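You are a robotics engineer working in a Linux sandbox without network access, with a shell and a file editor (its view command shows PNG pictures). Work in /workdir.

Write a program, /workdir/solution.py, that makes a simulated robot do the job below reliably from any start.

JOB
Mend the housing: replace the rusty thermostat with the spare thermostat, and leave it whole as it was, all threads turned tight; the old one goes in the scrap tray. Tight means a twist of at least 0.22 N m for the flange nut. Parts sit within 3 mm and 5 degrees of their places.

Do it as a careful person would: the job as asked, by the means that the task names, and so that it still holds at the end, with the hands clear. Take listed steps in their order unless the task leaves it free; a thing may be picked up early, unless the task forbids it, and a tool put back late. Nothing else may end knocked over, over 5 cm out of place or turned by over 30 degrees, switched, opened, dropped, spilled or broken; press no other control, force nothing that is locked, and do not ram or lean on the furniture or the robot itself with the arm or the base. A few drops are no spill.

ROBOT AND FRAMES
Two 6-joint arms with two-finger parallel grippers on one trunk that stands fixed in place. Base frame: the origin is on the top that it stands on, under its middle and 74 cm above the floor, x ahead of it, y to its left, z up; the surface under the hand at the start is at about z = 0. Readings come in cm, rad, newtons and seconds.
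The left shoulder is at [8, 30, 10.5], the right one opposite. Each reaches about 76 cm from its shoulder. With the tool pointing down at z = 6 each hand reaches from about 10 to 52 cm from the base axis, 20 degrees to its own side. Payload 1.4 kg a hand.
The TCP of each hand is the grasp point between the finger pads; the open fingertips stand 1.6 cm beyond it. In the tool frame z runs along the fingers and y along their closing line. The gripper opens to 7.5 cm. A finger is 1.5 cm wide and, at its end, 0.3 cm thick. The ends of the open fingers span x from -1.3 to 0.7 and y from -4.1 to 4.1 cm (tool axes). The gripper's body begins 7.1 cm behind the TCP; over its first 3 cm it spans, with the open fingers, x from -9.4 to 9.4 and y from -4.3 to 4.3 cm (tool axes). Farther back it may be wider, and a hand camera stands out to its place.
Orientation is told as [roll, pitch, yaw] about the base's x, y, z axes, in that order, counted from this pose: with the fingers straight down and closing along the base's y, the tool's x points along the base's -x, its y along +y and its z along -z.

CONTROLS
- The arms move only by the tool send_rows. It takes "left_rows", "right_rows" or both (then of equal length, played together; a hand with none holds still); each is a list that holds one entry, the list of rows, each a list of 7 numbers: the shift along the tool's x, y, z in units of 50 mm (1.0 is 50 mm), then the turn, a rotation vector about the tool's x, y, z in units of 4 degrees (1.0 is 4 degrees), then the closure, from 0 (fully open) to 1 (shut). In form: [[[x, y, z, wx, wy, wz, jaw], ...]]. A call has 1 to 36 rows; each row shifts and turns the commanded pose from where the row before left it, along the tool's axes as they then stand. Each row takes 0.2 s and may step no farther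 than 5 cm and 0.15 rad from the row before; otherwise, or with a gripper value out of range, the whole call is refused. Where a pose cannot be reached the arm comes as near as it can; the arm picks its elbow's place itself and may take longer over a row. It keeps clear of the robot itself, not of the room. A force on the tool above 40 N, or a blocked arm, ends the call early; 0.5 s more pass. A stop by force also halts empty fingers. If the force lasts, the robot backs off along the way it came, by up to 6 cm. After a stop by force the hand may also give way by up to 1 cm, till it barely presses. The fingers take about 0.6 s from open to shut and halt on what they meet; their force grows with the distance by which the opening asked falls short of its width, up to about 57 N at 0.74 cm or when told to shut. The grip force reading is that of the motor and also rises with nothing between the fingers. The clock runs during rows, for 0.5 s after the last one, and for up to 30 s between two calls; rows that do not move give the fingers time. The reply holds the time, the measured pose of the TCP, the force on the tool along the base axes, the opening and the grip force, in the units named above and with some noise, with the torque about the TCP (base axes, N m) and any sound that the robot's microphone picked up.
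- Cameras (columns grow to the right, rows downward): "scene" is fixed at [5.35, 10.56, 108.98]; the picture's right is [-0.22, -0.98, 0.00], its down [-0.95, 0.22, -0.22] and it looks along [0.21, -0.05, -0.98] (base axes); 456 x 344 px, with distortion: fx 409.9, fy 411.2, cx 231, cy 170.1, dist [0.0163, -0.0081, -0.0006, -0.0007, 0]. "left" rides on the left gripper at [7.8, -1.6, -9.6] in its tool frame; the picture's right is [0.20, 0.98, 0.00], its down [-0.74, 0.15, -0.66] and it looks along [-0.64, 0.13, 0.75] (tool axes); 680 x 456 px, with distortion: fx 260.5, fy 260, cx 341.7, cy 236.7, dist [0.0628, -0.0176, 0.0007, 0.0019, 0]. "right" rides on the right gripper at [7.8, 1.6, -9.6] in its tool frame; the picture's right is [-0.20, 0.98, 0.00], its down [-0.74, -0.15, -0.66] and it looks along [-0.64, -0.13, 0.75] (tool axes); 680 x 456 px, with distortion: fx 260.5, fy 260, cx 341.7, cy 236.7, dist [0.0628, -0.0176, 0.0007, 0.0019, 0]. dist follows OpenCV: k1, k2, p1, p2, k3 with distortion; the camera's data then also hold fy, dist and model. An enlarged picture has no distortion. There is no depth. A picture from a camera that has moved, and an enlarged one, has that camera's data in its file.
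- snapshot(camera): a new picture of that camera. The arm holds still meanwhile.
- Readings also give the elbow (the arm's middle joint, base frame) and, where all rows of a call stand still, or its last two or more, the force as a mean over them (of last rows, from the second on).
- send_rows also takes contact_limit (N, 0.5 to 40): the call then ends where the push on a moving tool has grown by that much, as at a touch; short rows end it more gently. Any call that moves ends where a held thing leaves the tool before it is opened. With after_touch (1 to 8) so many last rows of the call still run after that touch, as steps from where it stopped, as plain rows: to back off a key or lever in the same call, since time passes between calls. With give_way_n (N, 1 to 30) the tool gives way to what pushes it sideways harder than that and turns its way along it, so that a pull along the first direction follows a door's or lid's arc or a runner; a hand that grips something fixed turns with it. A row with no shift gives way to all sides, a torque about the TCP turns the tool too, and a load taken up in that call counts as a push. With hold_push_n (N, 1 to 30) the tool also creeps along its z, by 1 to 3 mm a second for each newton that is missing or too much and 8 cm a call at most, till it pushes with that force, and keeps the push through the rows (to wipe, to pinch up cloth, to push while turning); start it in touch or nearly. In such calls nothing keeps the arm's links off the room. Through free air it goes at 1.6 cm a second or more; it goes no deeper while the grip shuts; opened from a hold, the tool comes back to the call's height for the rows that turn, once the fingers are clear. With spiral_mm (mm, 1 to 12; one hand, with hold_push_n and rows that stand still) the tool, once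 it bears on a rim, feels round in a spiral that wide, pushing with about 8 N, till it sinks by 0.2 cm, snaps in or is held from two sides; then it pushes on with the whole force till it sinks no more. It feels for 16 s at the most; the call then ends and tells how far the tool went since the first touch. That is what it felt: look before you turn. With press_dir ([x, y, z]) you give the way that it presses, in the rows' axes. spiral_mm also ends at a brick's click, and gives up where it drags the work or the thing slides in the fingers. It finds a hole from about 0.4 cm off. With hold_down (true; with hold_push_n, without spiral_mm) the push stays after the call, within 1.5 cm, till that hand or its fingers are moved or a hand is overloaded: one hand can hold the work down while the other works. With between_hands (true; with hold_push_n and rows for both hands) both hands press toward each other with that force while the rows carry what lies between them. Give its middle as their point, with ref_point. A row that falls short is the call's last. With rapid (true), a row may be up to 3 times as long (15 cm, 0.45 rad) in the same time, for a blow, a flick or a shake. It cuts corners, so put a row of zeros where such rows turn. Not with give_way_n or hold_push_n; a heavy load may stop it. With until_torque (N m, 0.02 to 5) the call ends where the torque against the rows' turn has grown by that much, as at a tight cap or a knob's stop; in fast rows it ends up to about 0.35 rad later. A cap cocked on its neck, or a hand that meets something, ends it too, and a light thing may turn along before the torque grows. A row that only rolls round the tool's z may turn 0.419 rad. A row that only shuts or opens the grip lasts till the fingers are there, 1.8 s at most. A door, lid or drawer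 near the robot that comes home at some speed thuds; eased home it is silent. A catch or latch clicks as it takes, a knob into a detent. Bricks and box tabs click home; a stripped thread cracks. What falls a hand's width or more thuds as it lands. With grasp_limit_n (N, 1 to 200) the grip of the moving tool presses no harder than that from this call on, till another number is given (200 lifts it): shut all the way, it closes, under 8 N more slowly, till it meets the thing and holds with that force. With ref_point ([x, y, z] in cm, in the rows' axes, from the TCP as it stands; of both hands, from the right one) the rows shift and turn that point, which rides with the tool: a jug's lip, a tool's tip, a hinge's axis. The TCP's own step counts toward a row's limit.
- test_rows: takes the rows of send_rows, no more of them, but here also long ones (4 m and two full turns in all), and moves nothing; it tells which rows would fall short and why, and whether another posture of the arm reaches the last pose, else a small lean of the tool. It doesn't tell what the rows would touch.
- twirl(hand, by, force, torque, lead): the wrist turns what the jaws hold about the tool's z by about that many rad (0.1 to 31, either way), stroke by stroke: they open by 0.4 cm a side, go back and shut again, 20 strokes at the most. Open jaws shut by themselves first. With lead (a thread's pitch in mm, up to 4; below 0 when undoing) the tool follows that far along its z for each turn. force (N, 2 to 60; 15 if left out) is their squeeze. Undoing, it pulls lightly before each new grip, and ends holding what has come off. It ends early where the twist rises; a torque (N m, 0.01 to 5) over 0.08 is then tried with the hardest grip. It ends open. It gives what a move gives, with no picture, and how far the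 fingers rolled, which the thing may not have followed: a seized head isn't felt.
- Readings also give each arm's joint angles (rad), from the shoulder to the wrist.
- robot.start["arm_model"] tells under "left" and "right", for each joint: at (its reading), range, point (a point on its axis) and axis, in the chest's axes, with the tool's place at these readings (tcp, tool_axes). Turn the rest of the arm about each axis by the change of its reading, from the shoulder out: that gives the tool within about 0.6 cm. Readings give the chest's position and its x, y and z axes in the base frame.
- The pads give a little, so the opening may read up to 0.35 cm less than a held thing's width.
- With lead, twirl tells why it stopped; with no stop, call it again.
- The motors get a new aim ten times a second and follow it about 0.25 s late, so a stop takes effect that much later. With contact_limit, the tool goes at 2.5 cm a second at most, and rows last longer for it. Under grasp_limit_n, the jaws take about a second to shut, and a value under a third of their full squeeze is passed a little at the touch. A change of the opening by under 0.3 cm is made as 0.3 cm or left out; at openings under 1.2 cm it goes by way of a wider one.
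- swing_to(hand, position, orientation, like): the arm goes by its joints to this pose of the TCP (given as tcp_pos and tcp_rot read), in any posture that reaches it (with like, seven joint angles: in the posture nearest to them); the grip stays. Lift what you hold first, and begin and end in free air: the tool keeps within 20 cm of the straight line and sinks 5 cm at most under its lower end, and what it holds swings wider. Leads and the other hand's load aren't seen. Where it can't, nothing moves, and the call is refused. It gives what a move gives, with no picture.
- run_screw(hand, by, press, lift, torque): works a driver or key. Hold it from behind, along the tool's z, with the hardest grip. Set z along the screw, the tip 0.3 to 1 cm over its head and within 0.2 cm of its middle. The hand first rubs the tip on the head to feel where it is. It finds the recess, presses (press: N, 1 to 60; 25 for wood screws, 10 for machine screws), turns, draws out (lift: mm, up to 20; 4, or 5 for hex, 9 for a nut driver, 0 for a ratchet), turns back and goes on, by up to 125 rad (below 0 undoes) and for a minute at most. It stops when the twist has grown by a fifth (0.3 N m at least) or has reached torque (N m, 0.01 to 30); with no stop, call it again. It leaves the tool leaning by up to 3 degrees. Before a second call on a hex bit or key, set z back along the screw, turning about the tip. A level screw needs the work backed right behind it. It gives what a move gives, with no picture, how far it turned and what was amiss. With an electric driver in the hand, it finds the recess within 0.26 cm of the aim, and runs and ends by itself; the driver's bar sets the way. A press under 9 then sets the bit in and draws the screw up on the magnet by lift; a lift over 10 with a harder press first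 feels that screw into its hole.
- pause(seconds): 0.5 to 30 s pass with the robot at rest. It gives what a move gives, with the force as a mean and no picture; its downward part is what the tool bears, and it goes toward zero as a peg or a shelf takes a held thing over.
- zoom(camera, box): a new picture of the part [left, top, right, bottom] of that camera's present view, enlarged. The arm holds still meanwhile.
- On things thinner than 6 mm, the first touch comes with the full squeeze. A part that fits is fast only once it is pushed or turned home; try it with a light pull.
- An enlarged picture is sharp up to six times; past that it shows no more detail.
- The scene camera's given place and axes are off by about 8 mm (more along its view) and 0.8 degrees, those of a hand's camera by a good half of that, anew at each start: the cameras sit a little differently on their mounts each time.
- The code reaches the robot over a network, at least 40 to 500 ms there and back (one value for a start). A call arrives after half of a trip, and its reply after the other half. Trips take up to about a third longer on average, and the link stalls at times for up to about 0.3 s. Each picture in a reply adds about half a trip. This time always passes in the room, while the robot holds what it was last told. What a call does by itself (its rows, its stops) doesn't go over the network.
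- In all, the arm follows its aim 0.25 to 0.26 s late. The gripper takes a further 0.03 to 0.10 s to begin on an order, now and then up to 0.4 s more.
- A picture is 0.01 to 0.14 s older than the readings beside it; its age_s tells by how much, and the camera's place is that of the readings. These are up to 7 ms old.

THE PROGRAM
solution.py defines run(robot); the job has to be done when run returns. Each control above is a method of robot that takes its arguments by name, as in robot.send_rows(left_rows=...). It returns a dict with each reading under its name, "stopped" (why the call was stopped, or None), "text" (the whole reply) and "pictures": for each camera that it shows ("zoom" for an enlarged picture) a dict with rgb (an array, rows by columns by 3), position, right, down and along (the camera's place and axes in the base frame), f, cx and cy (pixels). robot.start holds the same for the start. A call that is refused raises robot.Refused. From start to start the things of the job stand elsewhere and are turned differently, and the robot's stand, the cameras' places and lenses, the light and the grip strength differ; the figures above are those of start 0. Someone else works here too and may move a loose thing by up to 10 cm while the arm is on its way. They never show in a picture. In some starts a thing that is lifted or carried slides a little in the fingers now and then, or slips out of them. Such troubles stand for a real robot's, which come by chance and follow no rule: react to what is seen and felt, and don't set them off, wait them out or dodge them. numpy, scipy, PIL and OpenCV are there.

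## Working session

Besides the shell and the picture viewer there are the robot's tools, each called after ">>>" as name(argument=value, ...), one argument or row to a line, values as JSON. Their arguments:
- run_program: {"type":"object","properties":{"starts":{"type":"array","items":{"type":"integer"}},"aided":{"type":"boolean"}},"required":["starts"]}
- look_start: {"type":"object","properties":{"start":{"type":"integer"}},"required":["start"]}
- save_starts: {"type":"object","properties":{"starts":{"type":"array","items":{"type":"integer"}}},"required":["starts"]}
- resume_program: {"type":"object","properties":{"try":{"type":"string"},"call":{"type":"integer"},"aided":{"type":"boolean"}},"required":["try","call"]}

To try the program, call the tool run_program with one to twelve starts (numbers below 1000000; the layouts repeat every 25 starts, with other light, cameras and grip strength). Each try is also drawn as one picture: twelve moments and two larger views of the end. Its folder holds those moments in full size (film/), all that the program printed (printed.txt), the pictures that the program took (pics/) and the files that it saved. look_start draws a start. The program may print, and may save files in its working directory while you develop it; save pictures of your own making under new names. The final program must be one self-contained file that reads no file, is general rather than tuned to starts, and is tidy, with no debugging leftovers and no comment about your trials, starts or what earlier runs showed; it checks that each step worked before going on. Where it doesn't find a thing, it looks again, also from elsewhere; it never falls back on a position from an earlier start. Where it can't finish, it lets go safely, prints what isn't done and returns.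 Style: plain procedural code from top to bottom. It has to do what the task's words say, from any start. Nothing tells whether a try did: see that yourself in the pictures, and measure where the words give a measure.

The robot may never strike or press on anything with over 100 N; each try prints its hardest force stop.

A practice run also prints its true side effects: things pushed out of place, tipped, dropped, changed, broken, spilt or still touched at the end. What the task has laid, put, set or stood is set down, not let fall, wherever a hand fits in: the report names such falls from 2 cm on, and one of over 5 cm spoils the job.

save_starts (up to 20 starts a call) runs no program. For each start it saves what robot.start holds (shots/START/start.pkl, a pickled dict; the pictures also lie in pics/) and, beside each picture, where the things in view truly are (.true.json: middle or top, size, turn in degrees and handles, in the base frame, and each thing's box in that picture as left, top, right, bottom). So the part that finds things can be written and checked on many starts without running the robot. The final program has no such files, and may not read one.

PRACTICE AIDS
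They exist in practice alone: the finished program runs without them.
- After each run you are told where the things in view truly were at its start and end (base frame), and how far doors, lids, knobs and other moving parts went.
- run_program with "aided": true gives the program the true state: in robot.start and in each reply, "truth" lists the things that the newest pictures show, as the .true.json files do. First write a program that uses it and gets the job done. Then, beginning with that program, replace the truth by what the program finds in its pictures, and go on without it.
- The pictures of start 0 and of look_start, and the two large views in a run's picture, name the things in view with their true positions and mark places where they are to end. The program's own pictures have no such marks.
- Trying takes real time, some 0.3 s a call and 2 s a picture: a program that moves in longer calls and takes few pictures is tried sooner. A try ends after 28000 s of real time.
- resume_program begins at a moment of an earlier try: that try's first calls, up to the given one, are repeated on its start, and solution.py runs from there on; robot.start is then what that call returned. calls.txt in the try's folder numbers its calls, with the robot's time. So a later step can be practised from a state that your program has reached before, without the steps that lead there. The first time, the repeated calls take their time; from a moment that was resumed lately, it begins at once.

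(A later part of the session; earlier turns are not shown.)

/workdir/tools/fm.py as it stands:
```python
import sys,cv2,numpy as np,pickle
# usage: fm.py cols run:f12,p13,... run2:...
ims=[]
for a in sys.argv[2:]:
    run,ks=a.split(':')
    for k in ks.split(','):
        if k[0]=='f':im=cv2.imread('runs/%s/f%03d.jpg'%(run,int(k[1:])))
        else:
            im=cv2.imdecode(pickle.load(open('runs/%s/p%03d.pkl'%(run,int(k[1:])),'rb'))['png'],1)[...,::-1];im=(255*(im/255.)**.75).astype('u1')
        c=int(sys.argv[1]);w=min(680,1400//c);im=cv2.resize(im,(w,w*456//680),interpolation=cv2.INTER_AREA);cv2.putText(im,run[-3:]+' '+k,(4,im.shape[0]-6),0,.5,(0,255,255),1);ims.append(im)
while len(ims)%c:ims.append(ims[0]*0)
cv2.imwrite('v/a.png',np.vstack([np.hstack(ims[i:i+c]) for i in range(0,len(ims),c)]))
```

```bash
cd /workdir && grep -n -B6 -A8 "STOP" runs/022_start119/log.txt | cut -c1-220 | grep -v "^--" | awk 'NR<=75'; grep -n "SOUND" runs/022_start*/log.txt | cut -c1-200 | head -20
```

```text
191- 420  598   loc right True f75 m0.76 [ 0.03 -0.03  0.03] [ 0.  -0.1  0.1]
192- 421  598   meas elbow True f76 m0.77 [-0.02 -0.08  0.04] [0.  0.1 0.1] -> [-15.57  -2.37   0.08] yaw 0.0 tilt 0.3
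193- 421  598 set_down r [-15.48  -2.32   5.46] yaw 0.0 tilt 0.6 F [-0.1 -0.5 -1. ] T [ 0.03 -0.04  0.03] w 6.44
194- 421  598 CHECK STEP bring ('gasket',)
195- 421  598 plan gasket right tool [4.5  0.   7.95] yaw -0.0 tilt 0.0 goal [ 26.55 -25.28   1.13] 3 True 0.5s
196- 421  598 CHECK pick
197: 422  601 STOP stopped in row 1 (right hand): the held thing left the tool; the commanded pose is now the measured one []
198- 422  601 Trying again: the right hand was stopped: stopped in row 1 (right hand): the held thing left the tool; the commanded pose is now the measured one
199- 424  603 plan gasket right tool [4.5  0.   7.95] yaw -0.0 tilt 0.0 goal [ 26.55 -25.28   1.13] 3 True 0.6s
200- 424  603 CHECK pick
201- 428  610 travel r [ 4.4  -0.08 10.27] yaw -0.1 tilt 0.3 F [-8.6 -5.  -4.2] T [ 0.07 -0.04 -0.03] w 3.43
202- 429  610   loc right True f77 m0.73 [-0.02  0.07 -0.04] [ 0.1 -0.   0.2]
203- 430  610   meas gasket True f78 m0.70 [ 0.03 -0.01  0.04] [-0.2  0.2  0.5] -> [ 0.03 -0.02  6.64] yaw 0.5 tilt 0.3
204- 437  618 move r [ 4.58 -0.01  9.64] yaw 0.4 tilt 0.2 F [-2.1 -0.9 -1.3] T [ 0.07 -0.03 -0.01] w 3.43
205- 438  618   loc right True f79 m0.75 [ 0.05  0.   -0.01] [-0.  -0.2  0.2]
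322- 608  817 move r [ -3.61 -19.98   2.57] yaw 0.3 tilt 0.8 F [2.5 0.2 0.4] T [0.01 0.04 0.01] w 3.43
323- 610  820 move r [ -3.54 -19.91   3.41] yaw 0.2 tilt 0.7 F [ 0.4 -1.4 -4.4] T [ 0.   -0.11  0.05] w 2.17
324- 611  820   meas gasket True f137 m0.77 [ 0.02 -0.02 -0.02] [-0.2  0.1  0.3] -> [ -8.04 -19.97   2.08] yaw 0.5 tilt 0.9
325- 611  820 pick r [ -3.52 -19.93   3.41] yaw 0.2 tilt 0.9 F [ 0.4 -1.4 -4.4] T [ 0.   -0.11  0.05] w 2.17
326- 611  820 plan gasket right tool [ -3.52 -19.93   3.41] yaw 0.2 tilt 0.9 goal [33.31 -4.83  6.6 ] 3 True 0.0s
327- 611  820 CHECK insert
328: 612  824 STOP stopped in row 9 (right hand): the held thing left the tool; the commanded pose is now the measured one []
329- 612  824 Trying again: the right hand was stopped: stopped in row 9 (right hand): the held thing left the tool; the commanded pose is now the measured one
330- 616  829 travel r [ -8.5  -17.12  17.03] yaw 17.6 tilt 0.2 F [1.7 0.  1.4] T [-0.01  0.01  0.07] w 1.99
331- 617  829   loc right True f138 m0.88 [-0.03 -0.08 -0.01] [-0.1  0.1 -0.1]
332- 619  829 spot gasket f139-142 (array([ 28.47, -25.23,   1.28]), 1)
333- 619  829 plan gasket right tool [ -1.54 -20.29   2.58] yaw -2.7 tilt 0.6 goal [33.31 -4.83  6.6 ] 3 True 0.2s
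334- 619  829 CHECK pick
335- 622  836 travel r [ -1.46 -20.32   8.41] yaw -2.9 tilt 0.6 F [ 6.1 -0.2  1.1] T [-0.03  0.04  0.08] w 3.39
336- 623  836   meas gasket True f143 m0.79 [-0.01 -0.02 -0.03] [ 0.   0.1 -0. ] -> [ -6.05 -20.09   1.25] yaw -2.8 tilt 0.7
401- 703  928 let_go r [ 0.17 -0.01 12.4 ] yaw 0.1 tilt 1.2 F [-6.7 -4.2 -4.1] T [ 0.03 -0.12 -0.02] w 6.44
402- 704  928   loc right True f177 m0.77 [ 0.1  -0.02  0.06] [ 0.1 -0.3 -0. ]
403- 705  928   meas elbow True f178 m0.82 [-0.   -0.01  0.01] [-0.3  0.2 -0. ] -> [-0.01 -0.1   6.92] yaw -0.1 tilt 0.0
404- 705  928 CHECK STEP refit_nut ('left nut',)
405- 705  928 plan left nut right tool [-15.8  -12.5    2.03] yaw 18.0 tilt 0.2 goal [33.05 -0.54  8.63] 161 True 0.1s
406- 705  928 CHECK pick
407: 707  933 STOP stopped in row 5 (right hand): the held thing left the tool; the commanded pose is now the measured one []
408- 707  933 Trying again: the right hand was stopped: stopped in row 5 (right hand): the held thing left the tool; the commanded pose is now the measured one
409- 709  935 plan left nut right tool [-15.8  -12.5    2.03] yaw 18.0 tilt 0.2 goal [33.05 -0.54  8.63] 161 True 0.1s
410- 709  935 CHECK pick
411- 712  940 travel r [-15.82 -12.55   7.45] yaw 18.2 tilt 0.2 F [0.1 1.2 1.9] T [-0.05  0.06 -0.04] w 2.83
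412- 713  940   loc right True f179 m0.81 [ 0.02 -0.04 -0.01] [-0.1 -0.2  0.1]
413- 714  940   meas left nut True f180 m0.89 [ 0.03  0.07 -0.03] [ 0.1  0.1 -0.1] -> [-15.96 -12.5    0.13] yaw 17.9 tilt 0.2
414- 716  944 move r [-15.81 -12.46   3.5 ] yaw 17.9 tilt 0.2 F [1.6 0.5 1.2] T [-0.05  0.06  0.01] w 2.83
415- 717  944   loc right True f181 m0.79 [-0.03  0.01  0.07] [ 0.   0.  -0.1]
486- 879 1202 turn to 98 z7.97 r [-0.05  4.44  9.82] yaw 98.1 tilt 0.2 F [-4.1 -5.1  0.3] T [-0.01  0.01  0.06] w 1.19
487- 882 1211 turn to 98 z7.95 r [-0.05  4.48  9.85] yaw 98.5 tilt 0.6 F [0.2 0.  0.7] T [-0.01  0.02  0.06] w 1.19
488- 885 1224 turn to 98 z7.93 r [-0.07  4.5   9.89] yaw 98.5 tilt 0.4 F [ 3.2  2.9 -0.1] T [-0.06  0.18  0.07] w 1.19
489- 888 1226   loc right True f206 m0.74 [-0.02 -0.09  0.02] [ 0.2 -0.1 -0.1]
490- 889 1226   meas left nut True f207 m0.78 [-0.06 -0.01 -0.01] [ 0.1 -0.  -0.1] -> [-0.06  4.29  7.92] yaw 98.4 tilt 0.1
491- 892 1239 turn to 98 z7.90 r [-0.13  4.6   9.76] yaw 98.3 tilt 0.4 F [-0.2 -1.1 -0.9] T [-0.03  0.18  0.09] w 1.19
492: 895 1248 STOP stopped in row 18 (right hand): the torque grew by the amount asked; the commanded pose is now the measured one []
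493- 895 1248 turn to 98 z7.88 r [-0.1   4.58  9.69] yaw 120.3 tilt 0.3 F [0.3 0.3 1. ] T [ 0.02 -0.05 -0.07] w 1.19
494- 896 1250 turn to 119 z7.88 r [-0.08  4.56  9.73] yaw 120.0 tilt 0.2 F [2.2 3.  1. ] T [-0.08 -0.02  0.08] w 1.19
495- 897 1251 turn to 118 z7.88 r [-0.09  4.54  9.7 ] yaw 119.5 tilt 0.2 F [ 0.3 -0.3 -0.2] T [0.01 0.11 0.12] w 1.19
496- 898 1252 turn to 117 z7.88 r [-0.1   4.53  9.7 ] yaw 119.1 tilt 0.2 F [-0.4 -0.6 -0.5] T [-0.06  0.22  0.16] w 1.19
497- 899 1253 turn to 116 z7.88 r [-0.07  4.54  9.69] yaw 118.1 tilt 0.3 F [-0.3  0.3 -0.4] T [-0.06 -0.01  0.22] w 1.19
498- 900 1254 turn to 115 z7.88 r [-0.08  4.55  9.71] yaw 116.8 tilt 0.3 F [0.8 1.2 0.2] T [-0.1   0.11  0.22] w 1.19
499- 901 1255 turn to 114 z7.88 r [-0.09  4.51  9.7 ] yaw 116.1 tilt 0.4 F [-0.4 -0.8 -0.3] T [-0.11  0.12  0.23] w 1.19
500- 902 1256 turn to 113 z7.88 r [-0.1   4.48  9.71] yaw 114.9 tilt 0.2 F [-3.2 -2.4  0.5] T [-0.09  0.01  0.25] w 1.19
593-1084 1572 turn to -88 z7.86 r [-0.04 -4.25  9.78] yaw -87.5 tilt 0.4 F [4.1 1.2 2.5] T [0.   0.03 0.04] w 1.19
594-1087 1585 turn to -88 z7.84 r [ 0.   -4.28  9.78] yaw -87.8 tilt 0.5 F [5.5 1.1 2.5] T [-0.12  0.07  0.06] w 1.19
595-1090 1587   loc right True f240 m0.71 [-0.   -0.02 -0.02] [-0.   0.1  0. ]
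596-1091 1587   meas right nut True f241 m0.82 [ 0.03 -0.09  0.  ] [0.5 0.5 5.3] -> [ 0.03 -4.4   7.84] yaw -82.5 tilt 0.7
597-1095 1593 turn to -88 z7.83 r [ 0.16 -4.7   9.7 ] yaw -88.3 tilt 0.3 F [6.7 4.1 2.7] T [-0.16  0.15  0.1 ] w 1.19
598-1099 1608 turn to -88 z7.81 r [ 0.01 -4.31  9.76] yaw -87.6 tilt 0.2 F [5.  1.6 1.3] T [-0.03  0.03  0.06] w 1.19
599:1102 1618 STOP stopped in row 18 (right hand): the torque grew by the amount asked; the commanded pose is now the measured one []
600-1102 1618 turn to -88 z7.80 r [ 0.13 -4.53  9.7 ] yaw -65.8 tilt 0.3 F [-1.5  0.  -0.2] T [-0.06 -0.03 -0.02] w 1.19
601-1103 1619 turn to -67 z7.80 r [ 0.14 -4.49  9.71] yaw -66.1 tilt 0.2 F [ 1.1  0.8 -0.2] T [ 0.03 -0.07  0.14] w 1.19
602-1104 1620 turn to -68 z7.80 r [ 0.14 -4.49  9.71] yaw -66.4 tilt 0.2 F [2.8 0.1 1.7] T [-0.05  0.09  0.16] w 1.19
603-1105 1621 turn to -69 z7.80 r [ 0.15 -4.5   9.73] yaw -67.4 tilt 0.2 F [7.9 2.  2. ] T [-0.1   0.24  0.35] w 1.19
604-1106 1622 turn to -70 z7.80 r [ 0.15 -4.51  9.71] yaw -68.1 tilt 0.2 F [1.9 0.1 2. ] T [0.04 0.03 0.17] w 1.19
605-1107 1623 turn to -71 z7.80 r [ 0.15 -4.52  9.71] yaw -69.3 tilt 0.4 F [1.5 0.  1.7] T [0.02 0.04 0.24] w 1.19
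606-1108 1624 turn to -72 z7.80 r [ 0.06 -4.53  9.74] yaw -70.2 tilt 0.2 F [ 1.1 -1.3 -2.3] T [ 0.08 -0.15  0.26] w 1.19
607-1109 1625 turn to -73 z7.80 r [ 0.12 -4.52  9.72] yaw -71.0 tilt 0.3 F [1.4 0.5 2.2] T [ 0.02 -0.04  0.22] w 1.19
```

```bash
cd /workdir && sed -n '/CHECK STEP refit_nut (.left nut/,$p' runs/022_start119/log.txt | cut -c1-200 | grep -v "  loc" | head -150
```

```text
 705  928 CHECK STEP refit_nut ('left nut',)
 705  928 plan left nut right tool [-15.8  -12.5    2.03] yaw 18.0 tilt 0.2 goal [33.05 -0.54  8.63] 161 True 0.1s
 705  928 CHECK pick
 707  933 STOP stopped in row 5 (right hand): the held thing left the tool; the commanded pose is now the measured one []
 707  933 Trying again: the right hand was stopped: stopped in row 5 (right hand): the held thing left the tool; the commanded pose is now the measured one
 709  935 plan left nut right tool [-15.8  -12.5    2.03] yaw 18.0 tilt 0.2 goal [33.05 -0.54  8.63] 161 True 0.1s
 709  935 CHECK pick
 712  940 travel r [-15.82 -12.55   7.45] yaw 18.2 tilt 0.2 F [0.1 1.2 1.9] T [-0.05  0.06 -0.04] w 2.83
 714  940   meas left nut True f180 m0.89 [ 0.03  0.07 -0.03] [ 0.1  0.1 -0.1] -> [-15.96 -12.5    0.13] yaw 17.9 tilt 0.2
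 716  944 move r [-15.81 -12.46   3.5 ] yaw 17.9 tilt 0.2 F [1.6 0.5 1.2] T [-0.05  0.06  0.01] w 2.83
 718  944   meas left nut True f182 m0.85 [-0.06  0.01  0.01] [0.  0.1 0. ] -> [-16.02 -12.48   0.15] yaw 17.9 tilt 0.2
 720  947 move r [-15.88 -12.35   2.01] yaw 18.2 tilt 0.4 F [-0.6 -2.2 -1.4] T [ 0.01 -0.06 -0.02] w 2.83
 722  947   meas left nut True f184 m0.86 [-0.02 -0.03  0.01] [-0.1  0.1 -0.1] -> [-16.04 -12.5    0.16] yaw 17.8 tilt 0.3
 723  949 move r [-15.79 -12.36   2.03] yaw 17.9 tilt 0.2 F [ 0.6 -0.7 -0.1] T [ 0.01  0.   -0.01] w 2.83
 725  952 move r [-15.79 -12.26   2.9 ] yaw 17.8 tilt 0.2 F [ 0.  -1.1 -0.8] T [ 0.05 -0.04  0.03] w 1.19
 726  952   meas left nut True f185 m0.82 [-0.03  0.06  0.03] [-0.2  0.3  0. ] -> [-16.02 -12.33   1.05] yaw 17.7 tilt 0.0
 726  952 pick r [-15.78 -12.27   2.92] yaw 17.7 tilt 0.0 F [ 0.  -1.1 -0.8] T [ 0.05 -0.04  0.03] w 1.19
 726  952 plan left nut right tool [-15.78 -12.27   2.92] yaw 17.7 tilt 0.0 goal [33.05 -0.54  8.63] 161 True 0.0s
 726  952 CHECK insert
 728  962 travel r [-0.27  4.47 11.42] yaw 158.0 tilt 1.0 F [0.7 1.2 0.4] T [0.   0.   0.02] w 1.19
 730  962   meas left nut True f187 m0.84 [-0. -0. -0.] [-0.2  0.2 -0. ] -> [-0.36  4.22  9.5 ] yaw 158.0 tilt 1.1
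 737  970 move r [-0.24  4.4  11.  ] yaw 158.0 tilt 0.6 F [0.6 1.2 0.7] T [-0.01  0.01  0.02] w 1.19
 739  970   meas left nut True f189 m0.83 [ 0. -0.  0.] [-0.  -0.2  0.1] -> [-0.13  4.2   9.18] yaw 158.1 tilt 0.0
 746  977 move r [-0.29  4.33 10.93] yaw 157.8 tilt 0.6 F [-1.5 -2.6 -1.1] T [0.08 0.01 0.04] w 1.19
 748  977   meas left nut True f191 m0.87 [0.   0.01 0.  ] [-0.   0.1  0. ] -> [-0.23  4.21  9.08] yaw 158.0 tilt 0.7
 750  980 move r [-0.23  4.39 10.98] yaw 157.9 tilt 0.6 F [-1.1 -0.4  0.4] T [0.   0.03 0.  ] w 1.19
 752  980   meas left nut True f193 m0.82 [ 0.01 -0.    0.01] [ 0.1 -0.1 -0. ] -> [-0.13  4.22  9.15] yaw 157.9 tilt 0.3
 759  988 move r [-0.21  4.3  10.77] yaw 157.7 tilt 0.5 F [ 1.6  2.3 -0.3] T [-0.04  0.07 -0.01] w 1.19
 759  988 line_up r [-0.21  4.3  10.77] yaw 157.7 tilt 0.5 F [ 1.6  2.3 -0.3] T [-0.04  0.07 -0.01] w 1.19
 762  989   meas left nut True f195 m0.85 [-0.01  0.   -0.02] [0.  0.6 0.1] -> [-0.06  4.2   8.67] yaw 157.8 tilt 0.3
 765  992   meas left nut True f197 m0.84 [-0. -0.  0.] [-0.   0.3 -0. ] -> [-0.06  4.2   8.67] yaw 157.9 tilt 0.6
 765  992 insert r [-0.28  4.28 10.54] yaw 157.8 tilt 0.7 F [2.  1.5 3.6] T [0.02 0.09 0.01] w 1.19
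 767  998 turn to 98 z8.63 r [-0.02  4.45 10.5 ] yaw 97.9 tilt 0.5 F [-2.  -1.5  0.2] T [-0.05  0.07  0.06] w 1.19
 771 1004 turn to 98 z8.61 r [-0.03  4.33 10.59] yaw 98.2 tilt 0.6 F [-3.8 -4.6 -0.1] T [-0.02  0.01  0.08] w 1.19
 774 1009 turn to 98 z8.59 r [-0.07  4.44 10.46] yaw 98.3 tilt 0.6 F [-4.  -4.1  0.6] T [0.18 0.   0.07] w 1.19
 777 1014 turn to 98 z8.56 r [-0.06  4.55 10.49] yaw 98.3 tilt 0.3 F [-2.9 -2.3 -0.2] T [ 0.   -0.07  0.08] w 1.19
 779 1017 lifts_off False r [ 0.    4.59 10.5 ] yaw 98.3 tilt 0.4 F [2.1 3.6 2.9] T [-0.12  0.09 -0.01] w 1.19
 779 1017 CHECK tighten
 782 1023 turn to 98 z8.54 r [-0.08  4.49 10.46] yaw 98.4 tilt 0.5 F [-3.7 -3.  -0.1] T [-0.05 -0.15  0.03] w 1.19
 785 1028 turn to 98 z8.52 r [-0.07  4.47 10.33] yaw 98.5 tilt 0.2 F [-4.7 -5.9  0.4] T [-0.07 -0.07  0.08] w 1.19
 788 1034 turn to 98 z8.50 r [-0.06  4.41 10.35] yaw 98.3 tilt 0.4 F [-5.1 -4.8  0.6] T [-0.02 -0.11  0.06] w 1.19
 791 1040 turn to 98 z8.48 r [-0.03  4.4  10.4 ] yaw 98.1 tilt 0.3 F [-5.2 -5.3 -1. ] T [ 0.08 -0.12  0.06] w 1.19
 794 1047 turn to 98 z8.46 r [-0.03  4.53 10.38] yaw 98.7 tilt 0.1 F [-0.9 -1.2 -0.1] T [0.   0.12 0.08] w 1.19
 797 1053 turn to 98 z8.44 r [-0.03  4.48 10.28] yaw 98.4 tilt 0.2 F [-2.8 -2.7  0.3] T [ 0.09 -0.02  0.04] w 1.19
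 801 1056   meas left nut True f199 m0.70 [-0.06 -0.03  0.  ] [0.3 0.4 0.1] -> [-0.06  4.27  8.44] yaw 98.5 tilt 0.5
 804 1063 turn to 98 z8.42 r [-0.08  4.54 10.26] yaw 98.4 tilt 0.4 F [-2.1 -1.9 -0.4] T [ 0.22 -0.05  0.05] w 1.19
 807 1070 turn to 98 z8.40 r [-0.02  4.5  10.3 ] yaw 98.3 tilt 0.2 F [-1.8 -2.8 -0.6] T [-0.02 -0.14  0.08] w 1.19
 810 1076 turn to 98 z8.38 r [-0.03  4.63 10.34] yaw 98.3 tilt 0.5 F [4.  3.6 0.7] T [0.   0.09 0.1 ] w 1.19
 813 1082 turn to 98 z8.36 r [-0.04  4.45 10.25] yaw 98.2 tilt 0.2 F [-3.2 -4.1  0.7] T [0.08 0.03 0.09] w 1.19
 816 1089 turn to 98 z8.34 r [-0.08  4.56 10.15] yaw 98.6 tilt 0.1 F [-4.4 -5.5  0.3] T [ 0.09 -0.12  0.05] w 1.19
 819 1095 turn to 98 z8.32 r [-0.03  4.49 10.16] yaw 98.7 tilt 0.3 F [-1.8 -2.4  0.4] T [-0.04  0.02  0.04] w 1.19
 823 1097   meas left nut True f201 m0.76 [-0.07 -0.03  0.  ] [0.3 0.3 0.1] -> [-0.07  4.27  8.32] yaw 98.8 tilt 0.5
 826 1104 turn to 98 z8.30 r [-0.1   4.52 10.21] yaw 98.1 tilt 0.1 F [-5.7 -6.4  0.1] T [ 0.07 -0.11  0.04] w 1.19
 829 1111 turn to 98 z8.28 r [-0.09  4.54 10.15] yaw 98.5 tilt 0.6 F [-6.9 -8.5  0.2] T [ 0.12 -0.06  0.09] w 1.19
 832 1117 turn to 98 z8.25 r [-0.08  4.55 10.16] yaw 98.6 tilt 0.2 F [0.4 0.6 0.4] T [0.01 0.06 0.11] w 1.19
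 835 1123 turn to 98 z8.23 r [-0.09  4.77 10.03] yaw 98.4 tilt 0.4 F [2.5 1.3 0.7] T [0.08 0.03 0.06] w 1.19
 838 1129 turn to 98 z8.21 r [-0.09  4.47 10.16] yaw 98.6 tilt 0.3 F [-2.5 -4.  -0.3] T [-0.07  0.01  0.07] w 1.19
 841 1135 turn to 98 z8.19 r [-0.09  4.52 10.09] yaw 98.3 tilt 0.2 F [-4.1 -4.5 -0.8] T [0.13 0.   0.07] w 1.19
 845 1137   meas left nut True f203 m0.84 [-0.06 -0.03 -0.01] [ 0.2  0.2 -0.4] -> [-0.06  4.28  8.18] yaw 97.9 tilt 0.3
 848 1144 turn to 98 z8.16 r [-0.05  4.47 10.07] yaw 98.2 tilt 0.0 F [-5.6 -5.  -1.1] T [ 0.08 -0.09  0.08] w 1.19
 851 1151 turn to 98 z8.14 r [-0.05  4.54 10.02] yaw 98.6 tilt 0.4 F [-4.5 -3.7  0.3] T [-0.04  0.03  0.03] w 1.19
 854 1157 turn to 98 z8.12 r [-0.02  4.54  9.97] yaw 98.4 tilt 0.5 F [-2.2 -2.4  0.3] T [-0.01 -0.1   0.08] w 1.19
 857 1163 turn to 98 z8.10 r [-0.05  4.48  9.99] yaw 98.2 tilt 0.6 F [-6.1 -7.1 -0.1] T [0.22 0.02 0.08] w 1.19
 860 1169 turn to 98 z8.08 r [-0.01  4.48  9.92] yaw 98.6 tilt 0.4 F [-6.7 -6.   0. ] T [ 0.15 -0.11  0.09] w 1.19
 863 1174 turn to 98 z8.06 r [-0.04  4.51  9.89] yaw 98.3 tilt 0.2 F [-6.9 -7.2 -1. ] T [ 0.12 -0.21  0.02] w 1.19
 867 1176   meas left nut True f205 m0.85 [-0.05 -0.02 -0.01] [ 0.2  0.3 -0.2] -> [-0.05  4.28  8.05] yaw 98.1 tilt 0.4
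 870 1184 turn to 98 z8.03 r [-0.07  4.46  9.86] yaw 98.3 tilt 0.3 F [-3.2 -2.6  0.1] T [0.04 0.04 0.03] w 1.19
 873 1190 turn to 98 z8.01 r [-0.04  4.55  9.91] yaw 98.7 tilt 0.4 F [-0.8  1.1  0. ] T [-0.04 -0.11  0.08] w 1.19
 876 1196 turn to 98 z7.99 r [-0.08  4.46  9.92] yaw 98.1 tilt 0.6 F [-4.3 -4.7  0.2] T [ 0.05 -0.11  0.09] w 1.19
 879 1202 turn to 98 z7.97 r [-0.05  4.44  9.82] yaw 98.1 tilt 0.2 F [-4.1 -5.1  0.3] T [-0.01  0.01  0.06] w 1.19
 882 1211 turn to 98 z7.95 r [-0.05  4.48  9.85] yaw 98.5 tilt 0.6 F [0.2 0.  0.7] T [-0.01  0.02  0.06] w 1.19
 885 1224 turn to 98 z7.93 r [-0.07  4.5   9.89] yaw 98.5 tilt 0.4 F [ 3.2  2.9 -0.1] T [-0.06  0.18  0.07] w 1.19
 889 1226   meas left nut True f207 m0.78 [-0.06 -0.01 -0.01] [ 0.1 -0.  -0.1] -> [-0.06  4.29  7.92] yaw 98.4 tilt 0.1
 892 1239 turn to 98 z7.90 r [-0.13  4.6   9.76] yaw 98.3 tilt 0.4 F [-0.2 -1.1 -0.9] T [-0.03  0.18  0.09] w 1.19
 895 1248 STOP stopped in row 18 (right hand): the torque grew by the amount asked; the commanded pose is now the measured one []
 895 1248 turn to 98 z7.88 r [-0.1   4.58  9.69] yaw 120.3 tilt 0.3 F [0.3 0.3 1. ] T [ 0.02 -0.05 -0.07] w 1.19
 896 1250 turn to 119 z7.88 r [-0.08  4.56  9.73] yaw 120.0 tilt 0.2 F [2.2 3.  1. ] T [-0.08 -0.02  0.08] w 1.19
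 897 1251 turn to 118 z7.88 r [-0.09  4.54  9.7 ] yaw 119.5 tilt 0.2 F [ 0.3 -0.3 -0.2] T [0.01 0.11 0.12] w 1.19
 898 1252 turn to 117 z7.88 r [-0.1   4.53  9.7 ] yaw 119.1 tilt 0.2 F [-0.4 -0.6 -0.5] T [-0.06  0.22  0.16] w 1.19
 899 1253 turn to 116 z7.88 r [-0.07  4.54  9.69] yaw 118.1 tilt 0.3 F [-0.3  0.3 -0.4] T [-0.06 -0.01  0.22] w 1.19
 900 1254 turn to 115 z7.88 r [-0.08  4.55  9.71] yaw 116.8 tilt 0.3 F [0.8 1.2 0.2] T [-0.1   0.11  0.22] w 1.19
 901 1255 turn to 114 z7.88 r [-0.09  4.51  9.7 ] yaw 116.1 tilt 0.4 F [-0.4 -0.8 -0.3] T [-0.11  0.12  0.23] w 1.19
 902 1256 turn to 113 z7.88 r [-0.1   4.48  9.71] yaw 114.9 tilt 0.2 F [-3.2 -2.4  0.5] T [-0.09  0.01  0.25] w 1.19
 903 1257 turn to 112 z7.88 r [-0.08  4.5   9.7 ] yaw 114.2 tilt 0.2 F [-1.8 -0.5 -0.3] T [-0.16  0.11  0.22] w 1.19
 904 1258 turn to 111 z7.88 r [-0.06  4.51  9.74] yaw 113.5 tilt 0.3 F [0.5 2.1 0.2] T [-0.04  0.02  0.3 ] w 1.19
 905 1259 turn to 110 z7.88 r [-0.07  4.5   9.71] yaw 112.6 tilt 0.2 F [-0.4 -2.1 -0.2] T [-0.08  0.11  0.26] w 1.19
 906 1260 turn to 109 z7.88 r [-0.06  4.51  9.71] yaw 111.4 tilt 0.4 F [-1.8 -1.4 -1. ] T [-0.12  0.1   0.29] w 1.23
 907 1262 turn to 108 z7.88 r [-0.06  4.52  9.73] yaw 110.7 tilt 0.3 F [ 1.   1.  -0.4] T [-0.14  0.    0.3 ] w 1.23
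 908 1263 turn to 107 z7.88 r [-0.05  4.54  9.71] yaw 109.6 tilt 0.3 F [ 1.6  0.4 -0.8] T [-0.04  0.13  0.39] w 1.23
 912 1265   meas left nut True f209 m0.80 [-0.05 -0.    0.03] [ 0.1 -0.1  2.5] -> [-0.05  4.3   7.9 ] yaw 112.1 tilt 0.1
 913 1268 tighten r [-0.09  4.39 12.48] yaw 97.7 tilt 0.8 F [-3.1 -4.8 -2.5] T [ 0.05 -0.01  0.04] w 1.99
 913 1268 CHECK STEP refit_nut ('right nut',)
 913 1268 plan right nut right tool [ -0.92 -13.55   1.95] yaw 12.0 tilt 0.2 goal [33.57 -9.12  8.63] -25 True 0.2s
 913 1268 CHECK pick
 916 1276 travel r [ -1.02 -13.59   7.26] yaw 12.1 tilt 0.5 F [-2.3 -0.4 -1.2] T [-0.03  0.07 -0.01] w 2.8
 918 1276   meas right nut True f211 m0.90 [-0.01  0.01  0.01] [ 0.  -0.   0.1] -> [ -1.13 -13.58   0.09] yaw 12.1 tilt 0.1
 922 1282 move r [ -0.92 -13.56   3.44] yaw 11.9 tilt 0.2 F [1.8 0.4 0. ] T [-0.02 -0.01 -0.01] w 2.8
 924 1282   meas right nut True f213 m0.87 [ 0.   -0.01 -0.  ] [-0.  -0.1 -0.1] -> [ -1.13 -13.6    0.09] yaw 12.0 tilt 0.2
 925 1284 move r [ -0.95 -13.59   1.99] yaw 11.9 tilt 0.3 F [-0.2  0.7  2.7] T [-0.05  0.11  0.01] w 2.8
 926 1284   meas right nut True f214 m0.89 [ 0.01 -0.01 -0.05] [ 0.  -0.   0.1] -> [ -1.12 -13.61   0.04] yaw 12.0 tilt 0.2
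 927 1286 move r [ -0.96 -13.6    1.85] yaw 12.0 tilt 0.3 F [1.8 0.3 1.1] T [-0.05  0.1  -0.04] w 2.8
 929 1288 move r [ -1.12 -13.55   2.45] yaw 12.0 tilt 0.2 F [-4.8 -1.8 -2.2] T [ 0.07 -0.07  0.01] w 1.19
 930 1288   meas right nut True f215 m0.81 [0.04 0.02 0.04] [-0.1  0.2 -0. ] -> [ -1.15 -13.57   0.81] yaw 12.1 tilt 0.7
 930 1288 pick r [ -1.05 -13.55   2.48] yaw 12.0 tilt 0.7 F [-4.8 -1.8 -2.2] T [ 0.07 -0.07  0.01] w 1.19
 930 1288 plan right nut right tool [ -1.05 -13.55   2.48] yaw 12.0 tilt 0.7 goal [33.57 -9.12  8.63] -25 True 0.0s
 930 1288 CHECK insert
 932 1293 travel r [-0.02 -4.35 11.18] yaw -27.8 tilt 0.1 F [ 0.1 -0.2  0. ] T [-0.01  0.04  0.01] w 1.19
 934 1293   meas right nut True f217 m0.83 [-0.  0.  0.] [ 0.1 -0.   0.1] -> [-0.19 -4.36  9.52] yaw -27.5 tilt 0.0
 941 1301 move r [ 0.04 -4.33 10.76] yaw -27.9 tilt 0.3 F [ 0.  -0.3 -0.2] T [ 0.   -0.02 -0.02] w 1.19
 943 1301   meas right nut True f219 m0.80 [ 0.01 -0.   -0.01] [ 0.  -0.1  0. ] -> [-0.03 -4.29  9.1 ] yaw -27.6 tilt 0.0
 943 1301 line_up r [ 0.05 -4.33 10.77] yaw -27.8 tilt 0.0 F [ 0.  -0.3 -0.2] T [ 0.   -0.02 -0.02] w 1.19
 946 1304   meas right nut True f221 m0.81 [-0.  0. -0.] [ 0. -0.  0.] -> [-0.09 -4.19  8.87] yaw -27.6 tilt 0.6
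 947 1306 move r [ 0.02 -4.2  11.08] yaw -27.8 tilt 0.1 F [-2.1  0.  -1. ] T [ 0.02 -0.05  0.02] w 1.19
 949 1306   meas right nut True f223 m0.82 [-0.    0.01  0.01] [ 0.   0.1 -0. ] -> [-0.04 -4.15  9.41] yaw -27.6 tilt 0.0
 956 1314 move r [ 0.15 -4.27 10.89] yaw -28.0 tilt 0.2 F [-1.9 -0.6 -0.7] T [ 0.05 -0.02 -0.01] w 1.19
 958 1314   meas right nut True f225 m0.82 [ 0.01 -0.    0.01] [ 0. -0. -0.] -> [ 0.1  -4.27  9.24] yaw -27.9 tilt 0.4
 960 1317 move r [ 0.14 -4.34 10.82] yaw -28.1 tilt 0.1 F [3.9 2.5 0.9] T [ 0.   -0.03 -0.05] w 1.19
 962 1317   meas right nut True f227 m0.80 [ 0.01  0.   -0.01] [-0.1 -0.  -0. ] -> [ 0.06 -4.33  9.11] yaw -28.0 tilt 0.0
 962 1317 line_up r [ 0.14 -4.38 10.77] yaw -28.0 tilt 0.0 F [3.9 2.5 0.9] T [ 0.   -0.03 -0.05] w 1.19
 965 1320   meas right nut True f229 m0.82 [-0.01 -0.   -0.02] [ 0.1 -0.  -0. ] -> [-0.04 -4.31  8.6 ] yaw -28.0 tilt 0.3
 968 1322   meas right nut True f231 m0.84 [-0. -0. -0.] [-0.1  0.   0. ] -> [-0.04 -4.3   8.6 ] yaw -28.0 tilt 0.4
 968 1322 insert r [ 0.05 -4.36 10.29] yaw -28.0 tilt 0.3 F [1.2 0.8 2.5] T [0.04 0.02 0.02] w 1.19
 970 1329 turn to -88 z8.56 r [-0.12 -4.19 10.25] yaw -87.5 tilt 0.2 F [5.8 2.7 3. ] T [-0.15  0.18  0.08] w 1.19
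 973 1334 turn to -88 z8.54 r [-0.12 -4.38 10.4 ] yaw -87.5 tilt 0.4 F [4.7 2.6 3.7] T [-0.11  0.12  0.06] w 1.19
 976 1339 turn to -88 z8.52 r [-0.11 -4.32 10.36] yaw -87.4 tilt 0.3 F [ 0.5 -1.1  3.4] T [ 0.09 -0.08  0.09] w 1.19
 979 1344 turn to -88 z8.50 r [-0.12 -4.47 10.36] yaw -87.7 tilt 0.2 F [ 3.3 -0.4  3. ] T [-0.07  0.05  0.1 ] w 1.19
 981 1347 lifts_off False r [-0.07 -4.53 10.39] yaw -87.9 tilt 0.3 F [4.9 1.9 3.7] T [-0.02  0.06 -0.05] w 1.19
 981 1347 CHECK tighten
 984 1352 turn to -88 z8.48 r [-0.13 -4.31 10.36] yaw -87.5 tilt 0.2 F [3.1 0.8 0.7] T [-0.03  0.02  0.1 ] w 1.19
 987 1358 turn to -88 z8.46 r [-0.08 -4.34 10.29] yaw -87.6 tilt 0.6 F [2.9 1.4 2.1] T [-0.07 -0.02  0.09] w 1.19
 990 1364 turn to -88 z8.43 r [-0.11 -4.35 10.32] yaw -87.3 tilt 0.4 F [ 2.2 -0.7  0.5] T [-0.03 -0.06  0.15] w 1.19
 993 1370 turn to -88 z8.41 r [-0.12 -4.31 10.27] yaw -87.6 tilt 0.6 F [-1.7 -1.9  0.4] T [ 0.06 -0.04  0.02] w 1.19
 996 1376 turn to -88 z8.39 r [-0.12 -4.3  10.33] yaw -87.5 tilt 0.2 F [0.8 0.6 3.3] T [-0.06  0.07  0.02] w 1.19
 999 1382 turn to -88 z8.37 r [-0.11 -4.33 10.24] yaw -87.5 tilt 0.2 F [6.6 2.3 2. ] T [0.01 0.18 0.12] w 1.19
1003 1384   meas right nut True f233 m0.77 [ 0.04 -0.1  -0.03] [0.4 0.4 0.4] -> [ 0.04 -4.4   8.34] yaw -87.0 tilt 0.6
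1006 1391 turn to -88 z8.32 r [-0.02 -4.26 10.12] yaw -87.6 tilt 0.3 F [0.6 0.3 1.1] T [-0.03 -0.07  0.05] w 1.19
1009 1397 turn to -88 z8.30 r [-0.01 -4.36 10.23] yaw -87.8 tilt 0.1 F [5.4 0.4 0.9] T [0.06 0.   0.09] w 1.19
1012 1403 turn to -88 z8.28 r [-0.01 -4.34 10.22] yaw -87.9 tilt 0.2 F [5.9 2.6 2.8] T [-0.15  0.23  0.1 ] w 1.19
1015 1409 turn to -88 z8.26 r [-0.02 -4.3  10.14] yaw -87.8 tilt 0.5 F [6.  1.7 2.6] T [0.   0.1  0.08] w 1.19
1018 1415 turn to -88 z8.23 r [-0.01 -4.24 10.08] yaw -87.8 tilt 0.5 F [2.4 0.2 0.3] T [ 0.03 -0.05  0.04] w 1.19
1021 1422 turn to -88 z8.21 r [-0.02 -4.33 10.11] yaw -87.8 tilt 0.3 F [ 0.1 -0.1  0.7] T [ 0.02 -0.09  0.1 ] w 1.19
1025 1424   meas right nut True f235 m0.79 [ 0.04 -0.16 -0.01] [0.3 0.5 1.2] -> [ 0.03 -4.46  8.21] yaw -86.6 tilt 0.6
1028 1431 turn to -88 z8.18 r [-0.01 -4.35 10.08] yaw -88.1 tilt 0.2 F [4.5 0.1 1.8] T [-0.04 -0.02  0.11] w 1.19
1031 1438 turn to -88 z8.16 r [-0.04 -4.35  9.98] yaw -87.9 tilt 0.5 F [ 2.6 -0.3  1.1] T [-0.04 -0.01  0.08] w 1.19
1034 1444 turn to -88 z8.14 r [-0.03 -4.31 10.1 ] yaw -88.0 tilt 0.2 F [ 2.5 -0.4  2.4] T [ 0.02 -0.09  0.04] w 1.19
1037 1450 turn to -88 z8.12 r [-0.02 -4.29 10.05] yaw -87.9 tilt 0.5 F [4.8 3.6 3.4] T [-0.17  0.11  0.09] w 1.19
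1040 1456 turn to -88 z8.10 r [-0.03 -4.38  9.92] yaw -87.7 tilt 0.4 F [2.9 0.  0.8] T [-0.01  0.04  0.09] w 1.19
1043 1463 turn to -88 z8.08 r [-0.01 -4.33  9.98] yaw -87.6 tilt 0.2 F [3.3 0.1 1.2] T [-0.11  0.09  0.04] w 1.19
1047 1465   meas right nut True f237 m0.79 [ 0.02 -0.11 -0.  ] [0.5 0.5 1.1] -> [ 0.01 -4.41  8.08] yaw -86.4 tilt 0.7
1050 1472 turn to -88 z8.06 r [-0.06 -4.24  9.88] yaw -87.5 tilt 0.4 F [ 3.2 -0.3  0.5] T [0.04 0.01 0.07] w 1.19
```

```bash
cd /workdir && ls runs/022_start119 | grep -v -E '^(f|p|s)[0-9]+' ; cat runs/022_start119/printed.txt | cut -c1-300; sed -n '608,660p' runs/022_start119/log.txt | cut -c1-170; ls runs/022_start119/film
```

```text
calls.txt
film
film.png
log.txt
pics
printed.txt
solution.py
422 t601 Trying again: the right hand was stopped: stopped in row 1 (right hand): the held thing left the tool; the commanded pose is now the measured one
612 t824 Trying again: the right hand was stopped: stopped in row 9 (right hand): the held thing left the tool; the commanded pose is now the measured one
661 t879 Trying again: the elbow isn't where it was
707 t933 Trying again: the right hand was stopped: stopped in row 5 (right hand): the held thing left the tool; the commanded pose is now the measured one
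1143 t1665 The thermostat is replaced and both nuts are tight.
1110 1626 turn to -74 z7.80 r [ 0.06 -4.55  9.67] yaw -71.9 tilt 0.2 F [-3.4 -3.2  0.5] T [ 0.08 -0.06  0.38] w 1.19
1113 1629   loc right True f242 m0.71 [-0.04 -0.01  0.04] [-0.1 -0.   0.1]
1114 1629   meas right nut True f243 m0.90 [ 0.04 -0.12 -0.  ] [0.2 0.4 0.8] -> [ 0.04 -4.42  7.79] yaw -71.1 tilt 0.5
1115 1631 tighten r [ 0.14 -4.36 12.16] yaw -27.8 tilt 0.6 F [-4.6 -2.1 -3.6] T [ 0.02 -0.05 -0.04] w 1.99
1115 1631 CHECK STEP refit_nut ('left nut',)
1118 1641 travel r [-0.24  4.4  11.45] yaw 113.2 tilt 0.3 F [-1.3 -1.8 -0.6] T [ 0.02  0.03 -0.02] w 2.31
1119 1641   loc right True f244 m0.69 [-0.26 -0.15  0.13] [-0.1  0.1  0.2]
1128 1650   loc right True f245 m0.74 [-0.03 -0.    0.03] [ 0.2 -0.3  0. ]
1129 1650   meas left nut True f246 m0.79 [ 0.   -0.06 -0.17] [ 0.  -0.   7.8] -> [-0.05  4.24  7.73] yaw 119.9 tilt 0.2
1129 1650 CHECK tighten
1132 1654 STOP stopped in row 4 (right hand): the torque grew by the amount asked; the commanded pose is now the measured one []
1132 1654 turn to 98 z7.73 r [0.01 4.29 9.55] yaw 118.6 tilt 0.3 F [0.7 2.4 1.4] T [-0.12  0.06 -0.02] w 1.19
1133 1655 turn to 118 z7.73 r [-0.12  4.39  9.54] yaw 118.6 tilt 0.3 F [-4.5 -7.7 -0.3] T [ 0.07 -0.01  0.16] w 1.19
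1134 1656 turn to 117 z7.73 r [-0.11  4.44  9.52] yaw 118.2 tilt 0.5 F [-0.4 -2.   0.1] T [-0.04  0.14  0.32] w 1.19
1135 1657 turn to 116 z7.73 r [-0.09  4.44  9.54] yaw 117.4 tilt 0.4 F [-2.3 -2.5 -0.1] T [-0.1   0.03  0.22] w 1.19
1136 1658 turn to 115 z7.73 r [-0.08  4.43  9.55] yaw 117.0 tilt 0.3 F [-0.8 -0.3  0.5] T [-0.17  0.06  0.22] w 1.19
1137 1660 turn to 114 z7.73 r [-0.06  4.4   9.56] yaw 116.0 tilt 0.5 F [ 1.1 -1.  -0.5] T [-0.16  0.12  0.24] w 1.19
1138 1661 turn to 113 z7.73 r [-0.07  4.45  9.55] yaw 115.2 tilt 0.2 F [1.4 1.2 1.5] T [-0.16  0.07  0.38] w 1.19
1141 1663   loc right True f247 m0.74 [ 0.05 -0.11  0.03] [ 0.2 -0.1 -0.3]
1142 1663   meas left nut True f248 m0.83 [-0.06 -0.02 -0.03] [-0.1 -0.   1.2] -> [-0.06  4.29  7.7 ] yaw 116.4 tilt 0.1
1143 1665 tighten r [-0.05  4.62 12.18] yaw 97.5 tilt 1.2 F [-0.1 -0.6 -1.1] T [ 0.05 -0.02  0.02] w 1.99
1143 1665 The thermostat is replaced and both nuts are tight.
00_0s.png
01_45s.png
02_90s.png
03_161s.png
04_251s.png
05_397s.png
06_582s.png
07_716s.png
08_885s.png
09_1147s.png
10_1415s.png
11_1673s.png
```

```bash
cd /workdir && grep -n -B12 -A22 "STOP" runs/022_start115/log.txt | cut -c1-200 | head -70
```

```text
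39- 117  136   loc right True f28 m0.71 [-0.07 -0.03 -0.03] [-0.   0.  -0.4]
40- 118  136   meas right nut True f29 m0.79 [-0.08  0.02 -0.02] [  0.1   0.2 -13. ] -> [-0.09 -4.28  7.97] yaw -27.5 tilt 0.2
41- 121  140 turn to -14 z7.97 r [ 0.14 -4.4   9.77] yaw -14.8 tilt 0.1 F [-1.1 -2.4  0.1] T [ 0.03  0.06 -0.06] w 1.2
42- 124  145 turn to -14 z8.00 r [ 0.12 -4.38  9.8 ] yaw -14.8 tilt 0.1 F [-2.9 -2.3  1. ] T [ 0.    0.04 -0.06] w 1.35
43- 127  150 turn to -14 z8.02 r [ 0.14 -4.38  9.9 ] yaw -14.4 tilt 0.3 F [-0.5 -0.9  0.9] T [-0.06  0.06 -0.08] w 1.38
44- 130  155 turn to -14 z8.04 r [ 0.04 -4.35  9.9 ] yaw -14.3 tilt 0.8 F [-4.7 -4.6  0.2] T [ 0.1  -0.08 -0.07] w 1.2
45- 136  162 turn to -14 z8.06 r [ 0.11 -4.36  9.95] yaw -14.2 tilt 0.2 F [ 0.1 -0.3 -1.3] T [-0.14  0.09 -0.08] w 1.35
46- 139  167 turn to -14 z8.08 r [-0.05 -4.35  9.87] yaw -14.5 tilt 0.8 F [-3.9 -2.5 -0.1] T [-0.01 -0.03 -0.04] w 1.33
47- 142  169   loc right True f30 m0.72 [-0.04  0.09 -0.  ] [ 0.2  0.  -0. ]
48- 143  169   meas right nut True f31 m0.86 [-0.07  0.04 -0.03] [ 0.3  0.2 14.8] -> [-0.07 -4.27  8.05] yaw 0.3 tilt 0.4
49- 148  176 turn to -14 z8.07 r [ 0.19 -4.33 10.04] yaw -14.2 tilt 0.7 F [-2.9 -3.2 -0.4] T [ 0.03  0.05 -0.09] w 1.2
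50- 153  183 turn to -14 z8.09 r [ 0.08 -4.35 10.01] yaw -14.4 tilt 0.3 F [-4.6 -3.8 -0.5] T [ 0.09 -0.08 -0.07] w 1.35
51: 162  193 STOP stopped in row 8 (right hand): the held thing left the tool; the commanded pose is now the measured one []
52- 162  193 turn to -14 z8.09 r [-1.02 -3.11 10.42] yaw -31.5 tilt 5.4 F [0.3 1.  0.8] T [ 0.05  0.05 -0.01] w 0.0
53- 162  193 Trying again: the right hand was stopped: stopped in row 8 (right hand): the held thing left the tool; the commanded pose is now the measured one
54- 171  203 travel r [ 0.21 -4.39 11.31] yaw -26.9 tilt 0.0 F [1.8 1.2 1.4] T [-0.01  0.03  0.01] w 2.29
55- 172  203   loc right True f32 m0.71 [-0.07 -0.08 -0.08] [-0.1  0.2 -0. ]
56- 174  206 Trying again: the fingers don't get round the right nut
57- 179  213 travel r [ 0.22 -4.34 11.33] yaw -27.0 tilt 0.2 F [1.5 1.9 0.6] T [-0.05  0.    0.  ] w 2.29
58- 180  213   loc right True f33 m0.70 [-0.04  0.04  0.01] [ 0.1 -0.  -0.1]
59- 185  218   loc right True f34 m0.72 [-0.02  0.01  0.02] [ 0.1  0.  -0.2]
60- 186  218   meas right nut True f35 m0.81 [-0.08  0.02 -0.02] [  0.2   0.2 -20. ] -> [-0.08 -4.28  8.07] yaw -34.5 tilt 0.2
61- 189  222 turn to -12 z8.08 r [ 0.19 -4.42  9.91] yaw -12.5 tilt 0.6 F [-3.7 -2.7 -1.2] T [-0.18  0.06 -0.06] w 1.2
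62- 192  224   loc right True f36 m0.72 [-0.05 -0.    0.02] [-0.  0. -0.]
63- 193  224   meas right nut True f37 m0.84 [-0.09  0.02  0.02] [0.1 0.1 0.3] -> [-0.09 -4.29  8.1 ] yaw -12.2 tilt 0.2
64- 202  234 turn to -12 z8.11 r [-0.32 -4.47 10.03] yaw -14.7 tilt 2.7 F [-5.5 -1.  -0.6] T [ 0.07  0.01 -0.08] w 1.2
65- 208  242 turn to -12 z8.13 r [ 0.1  -4.39 10.04] yaw -12.3 tilt 0.4 F [-5.4 -2.8 -0.7] T [-0.01 -0.16 -0.07] w 1.2
66- 211  247 turn to -12 z8.15 r [ 0.17 -4.41  9.92] yaw -12.3 tilt 0.4 F [-5.8 -5.2  0.4] T [ 0.19 -0.08 -0.05] w 1.2
67- 214  252 turn to -12 z8.17 r [ 0.15 -4.4   9.99] yaw -12.3 tilt 0.2 F [-1.9 -2.7 -0.1] T [ 0.03 -0.01 -0.08] w 1.2
68- 223  261 turn to -12 z8.19 r [-0.32 -4.45 10.05] yaw -14.8 tilt 2.7 F [-8.  -2.5 -0.3] T [ 0.15  0.04 -0.07] w 1.2
69- 229  268 turn to -12 z8.21 r [ 0.11 -4.42 10.2 ] yaw -12.4 tilt 0.4 F [-4.8 -4.2 -0.2] T [-0.04 -0.05 -0.06] w 1.2
70- 232  270   loc right True f38 m0.73 [0.01 0.03 0.01] [0.1 0.  0.1]
71- 233  270   meas right nut True f39 m0.83 [-0.04  0.01  0.  ] [0.2 0.2 0.3] -> [-0.04 -4.29  8.21] yaw -12.1 tilt 0.2
72- 236  276 turn to -12 z8.23 r [ 0.22 -4.36 10.08] yaw -12.4 tilt 0.4 F [-5.8 -4.7 -0.3] T [ 0.03 -0.01 -0.05] w 1.2
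73- 245  286 turn to -12 z8.25 r [-0.31 -4.43 10.1 ] yaw -14.5 tilt 2.6 F [-6.7  0.6 -0.2] T [ 0.08 -0.01 -0.11] w 1.2
```

```bash
cd /workdir && sed -n '150,168p;195,210p' runs/022_start115/calls.txt | cut -c1-260; python3 tools/fm.py 3 022_start119:f209,f246,f248,f207,f243,f241
```

```text
150 178.7 s swing_to
151 179.5 s swing_to
152 180.3 s swing_to
153 182.9 s send_rows
154 184.0 s send_rows
155 185.1 s swing_to
156 186.0 s swing_to
157 186.8 s swing_to
158 187.6 s swing_to
159 188.4 s swing_to
160 189.3 s swing_to
161 190.1 s swing_to
162 192.7 s send_rows
163 193.7 s send_rows
164 195.2 s send_rows
165 197.9 s send_rows
166 198.9 s send_rows
167 199.8 s swing_to
168 200.6 s swing_to
195 227.0 s swing_to
196 227.8 s swing_to
197 228.6 s swing_to
198 229.4 s swing_to
199 230.2 s swing_to
200 231.1 s swing_to
201 231.9 s swing_to
202 234.5 s send_rows
203 235.5 s send_rows
204 236.7 s swing_to
205 237.6 s swing_to
206 238.4 s swing_to
207 239.2 s swing_to
208 241.8 s send_rows
209 242.8 s send_rows
210 244.0 s swing_to
```

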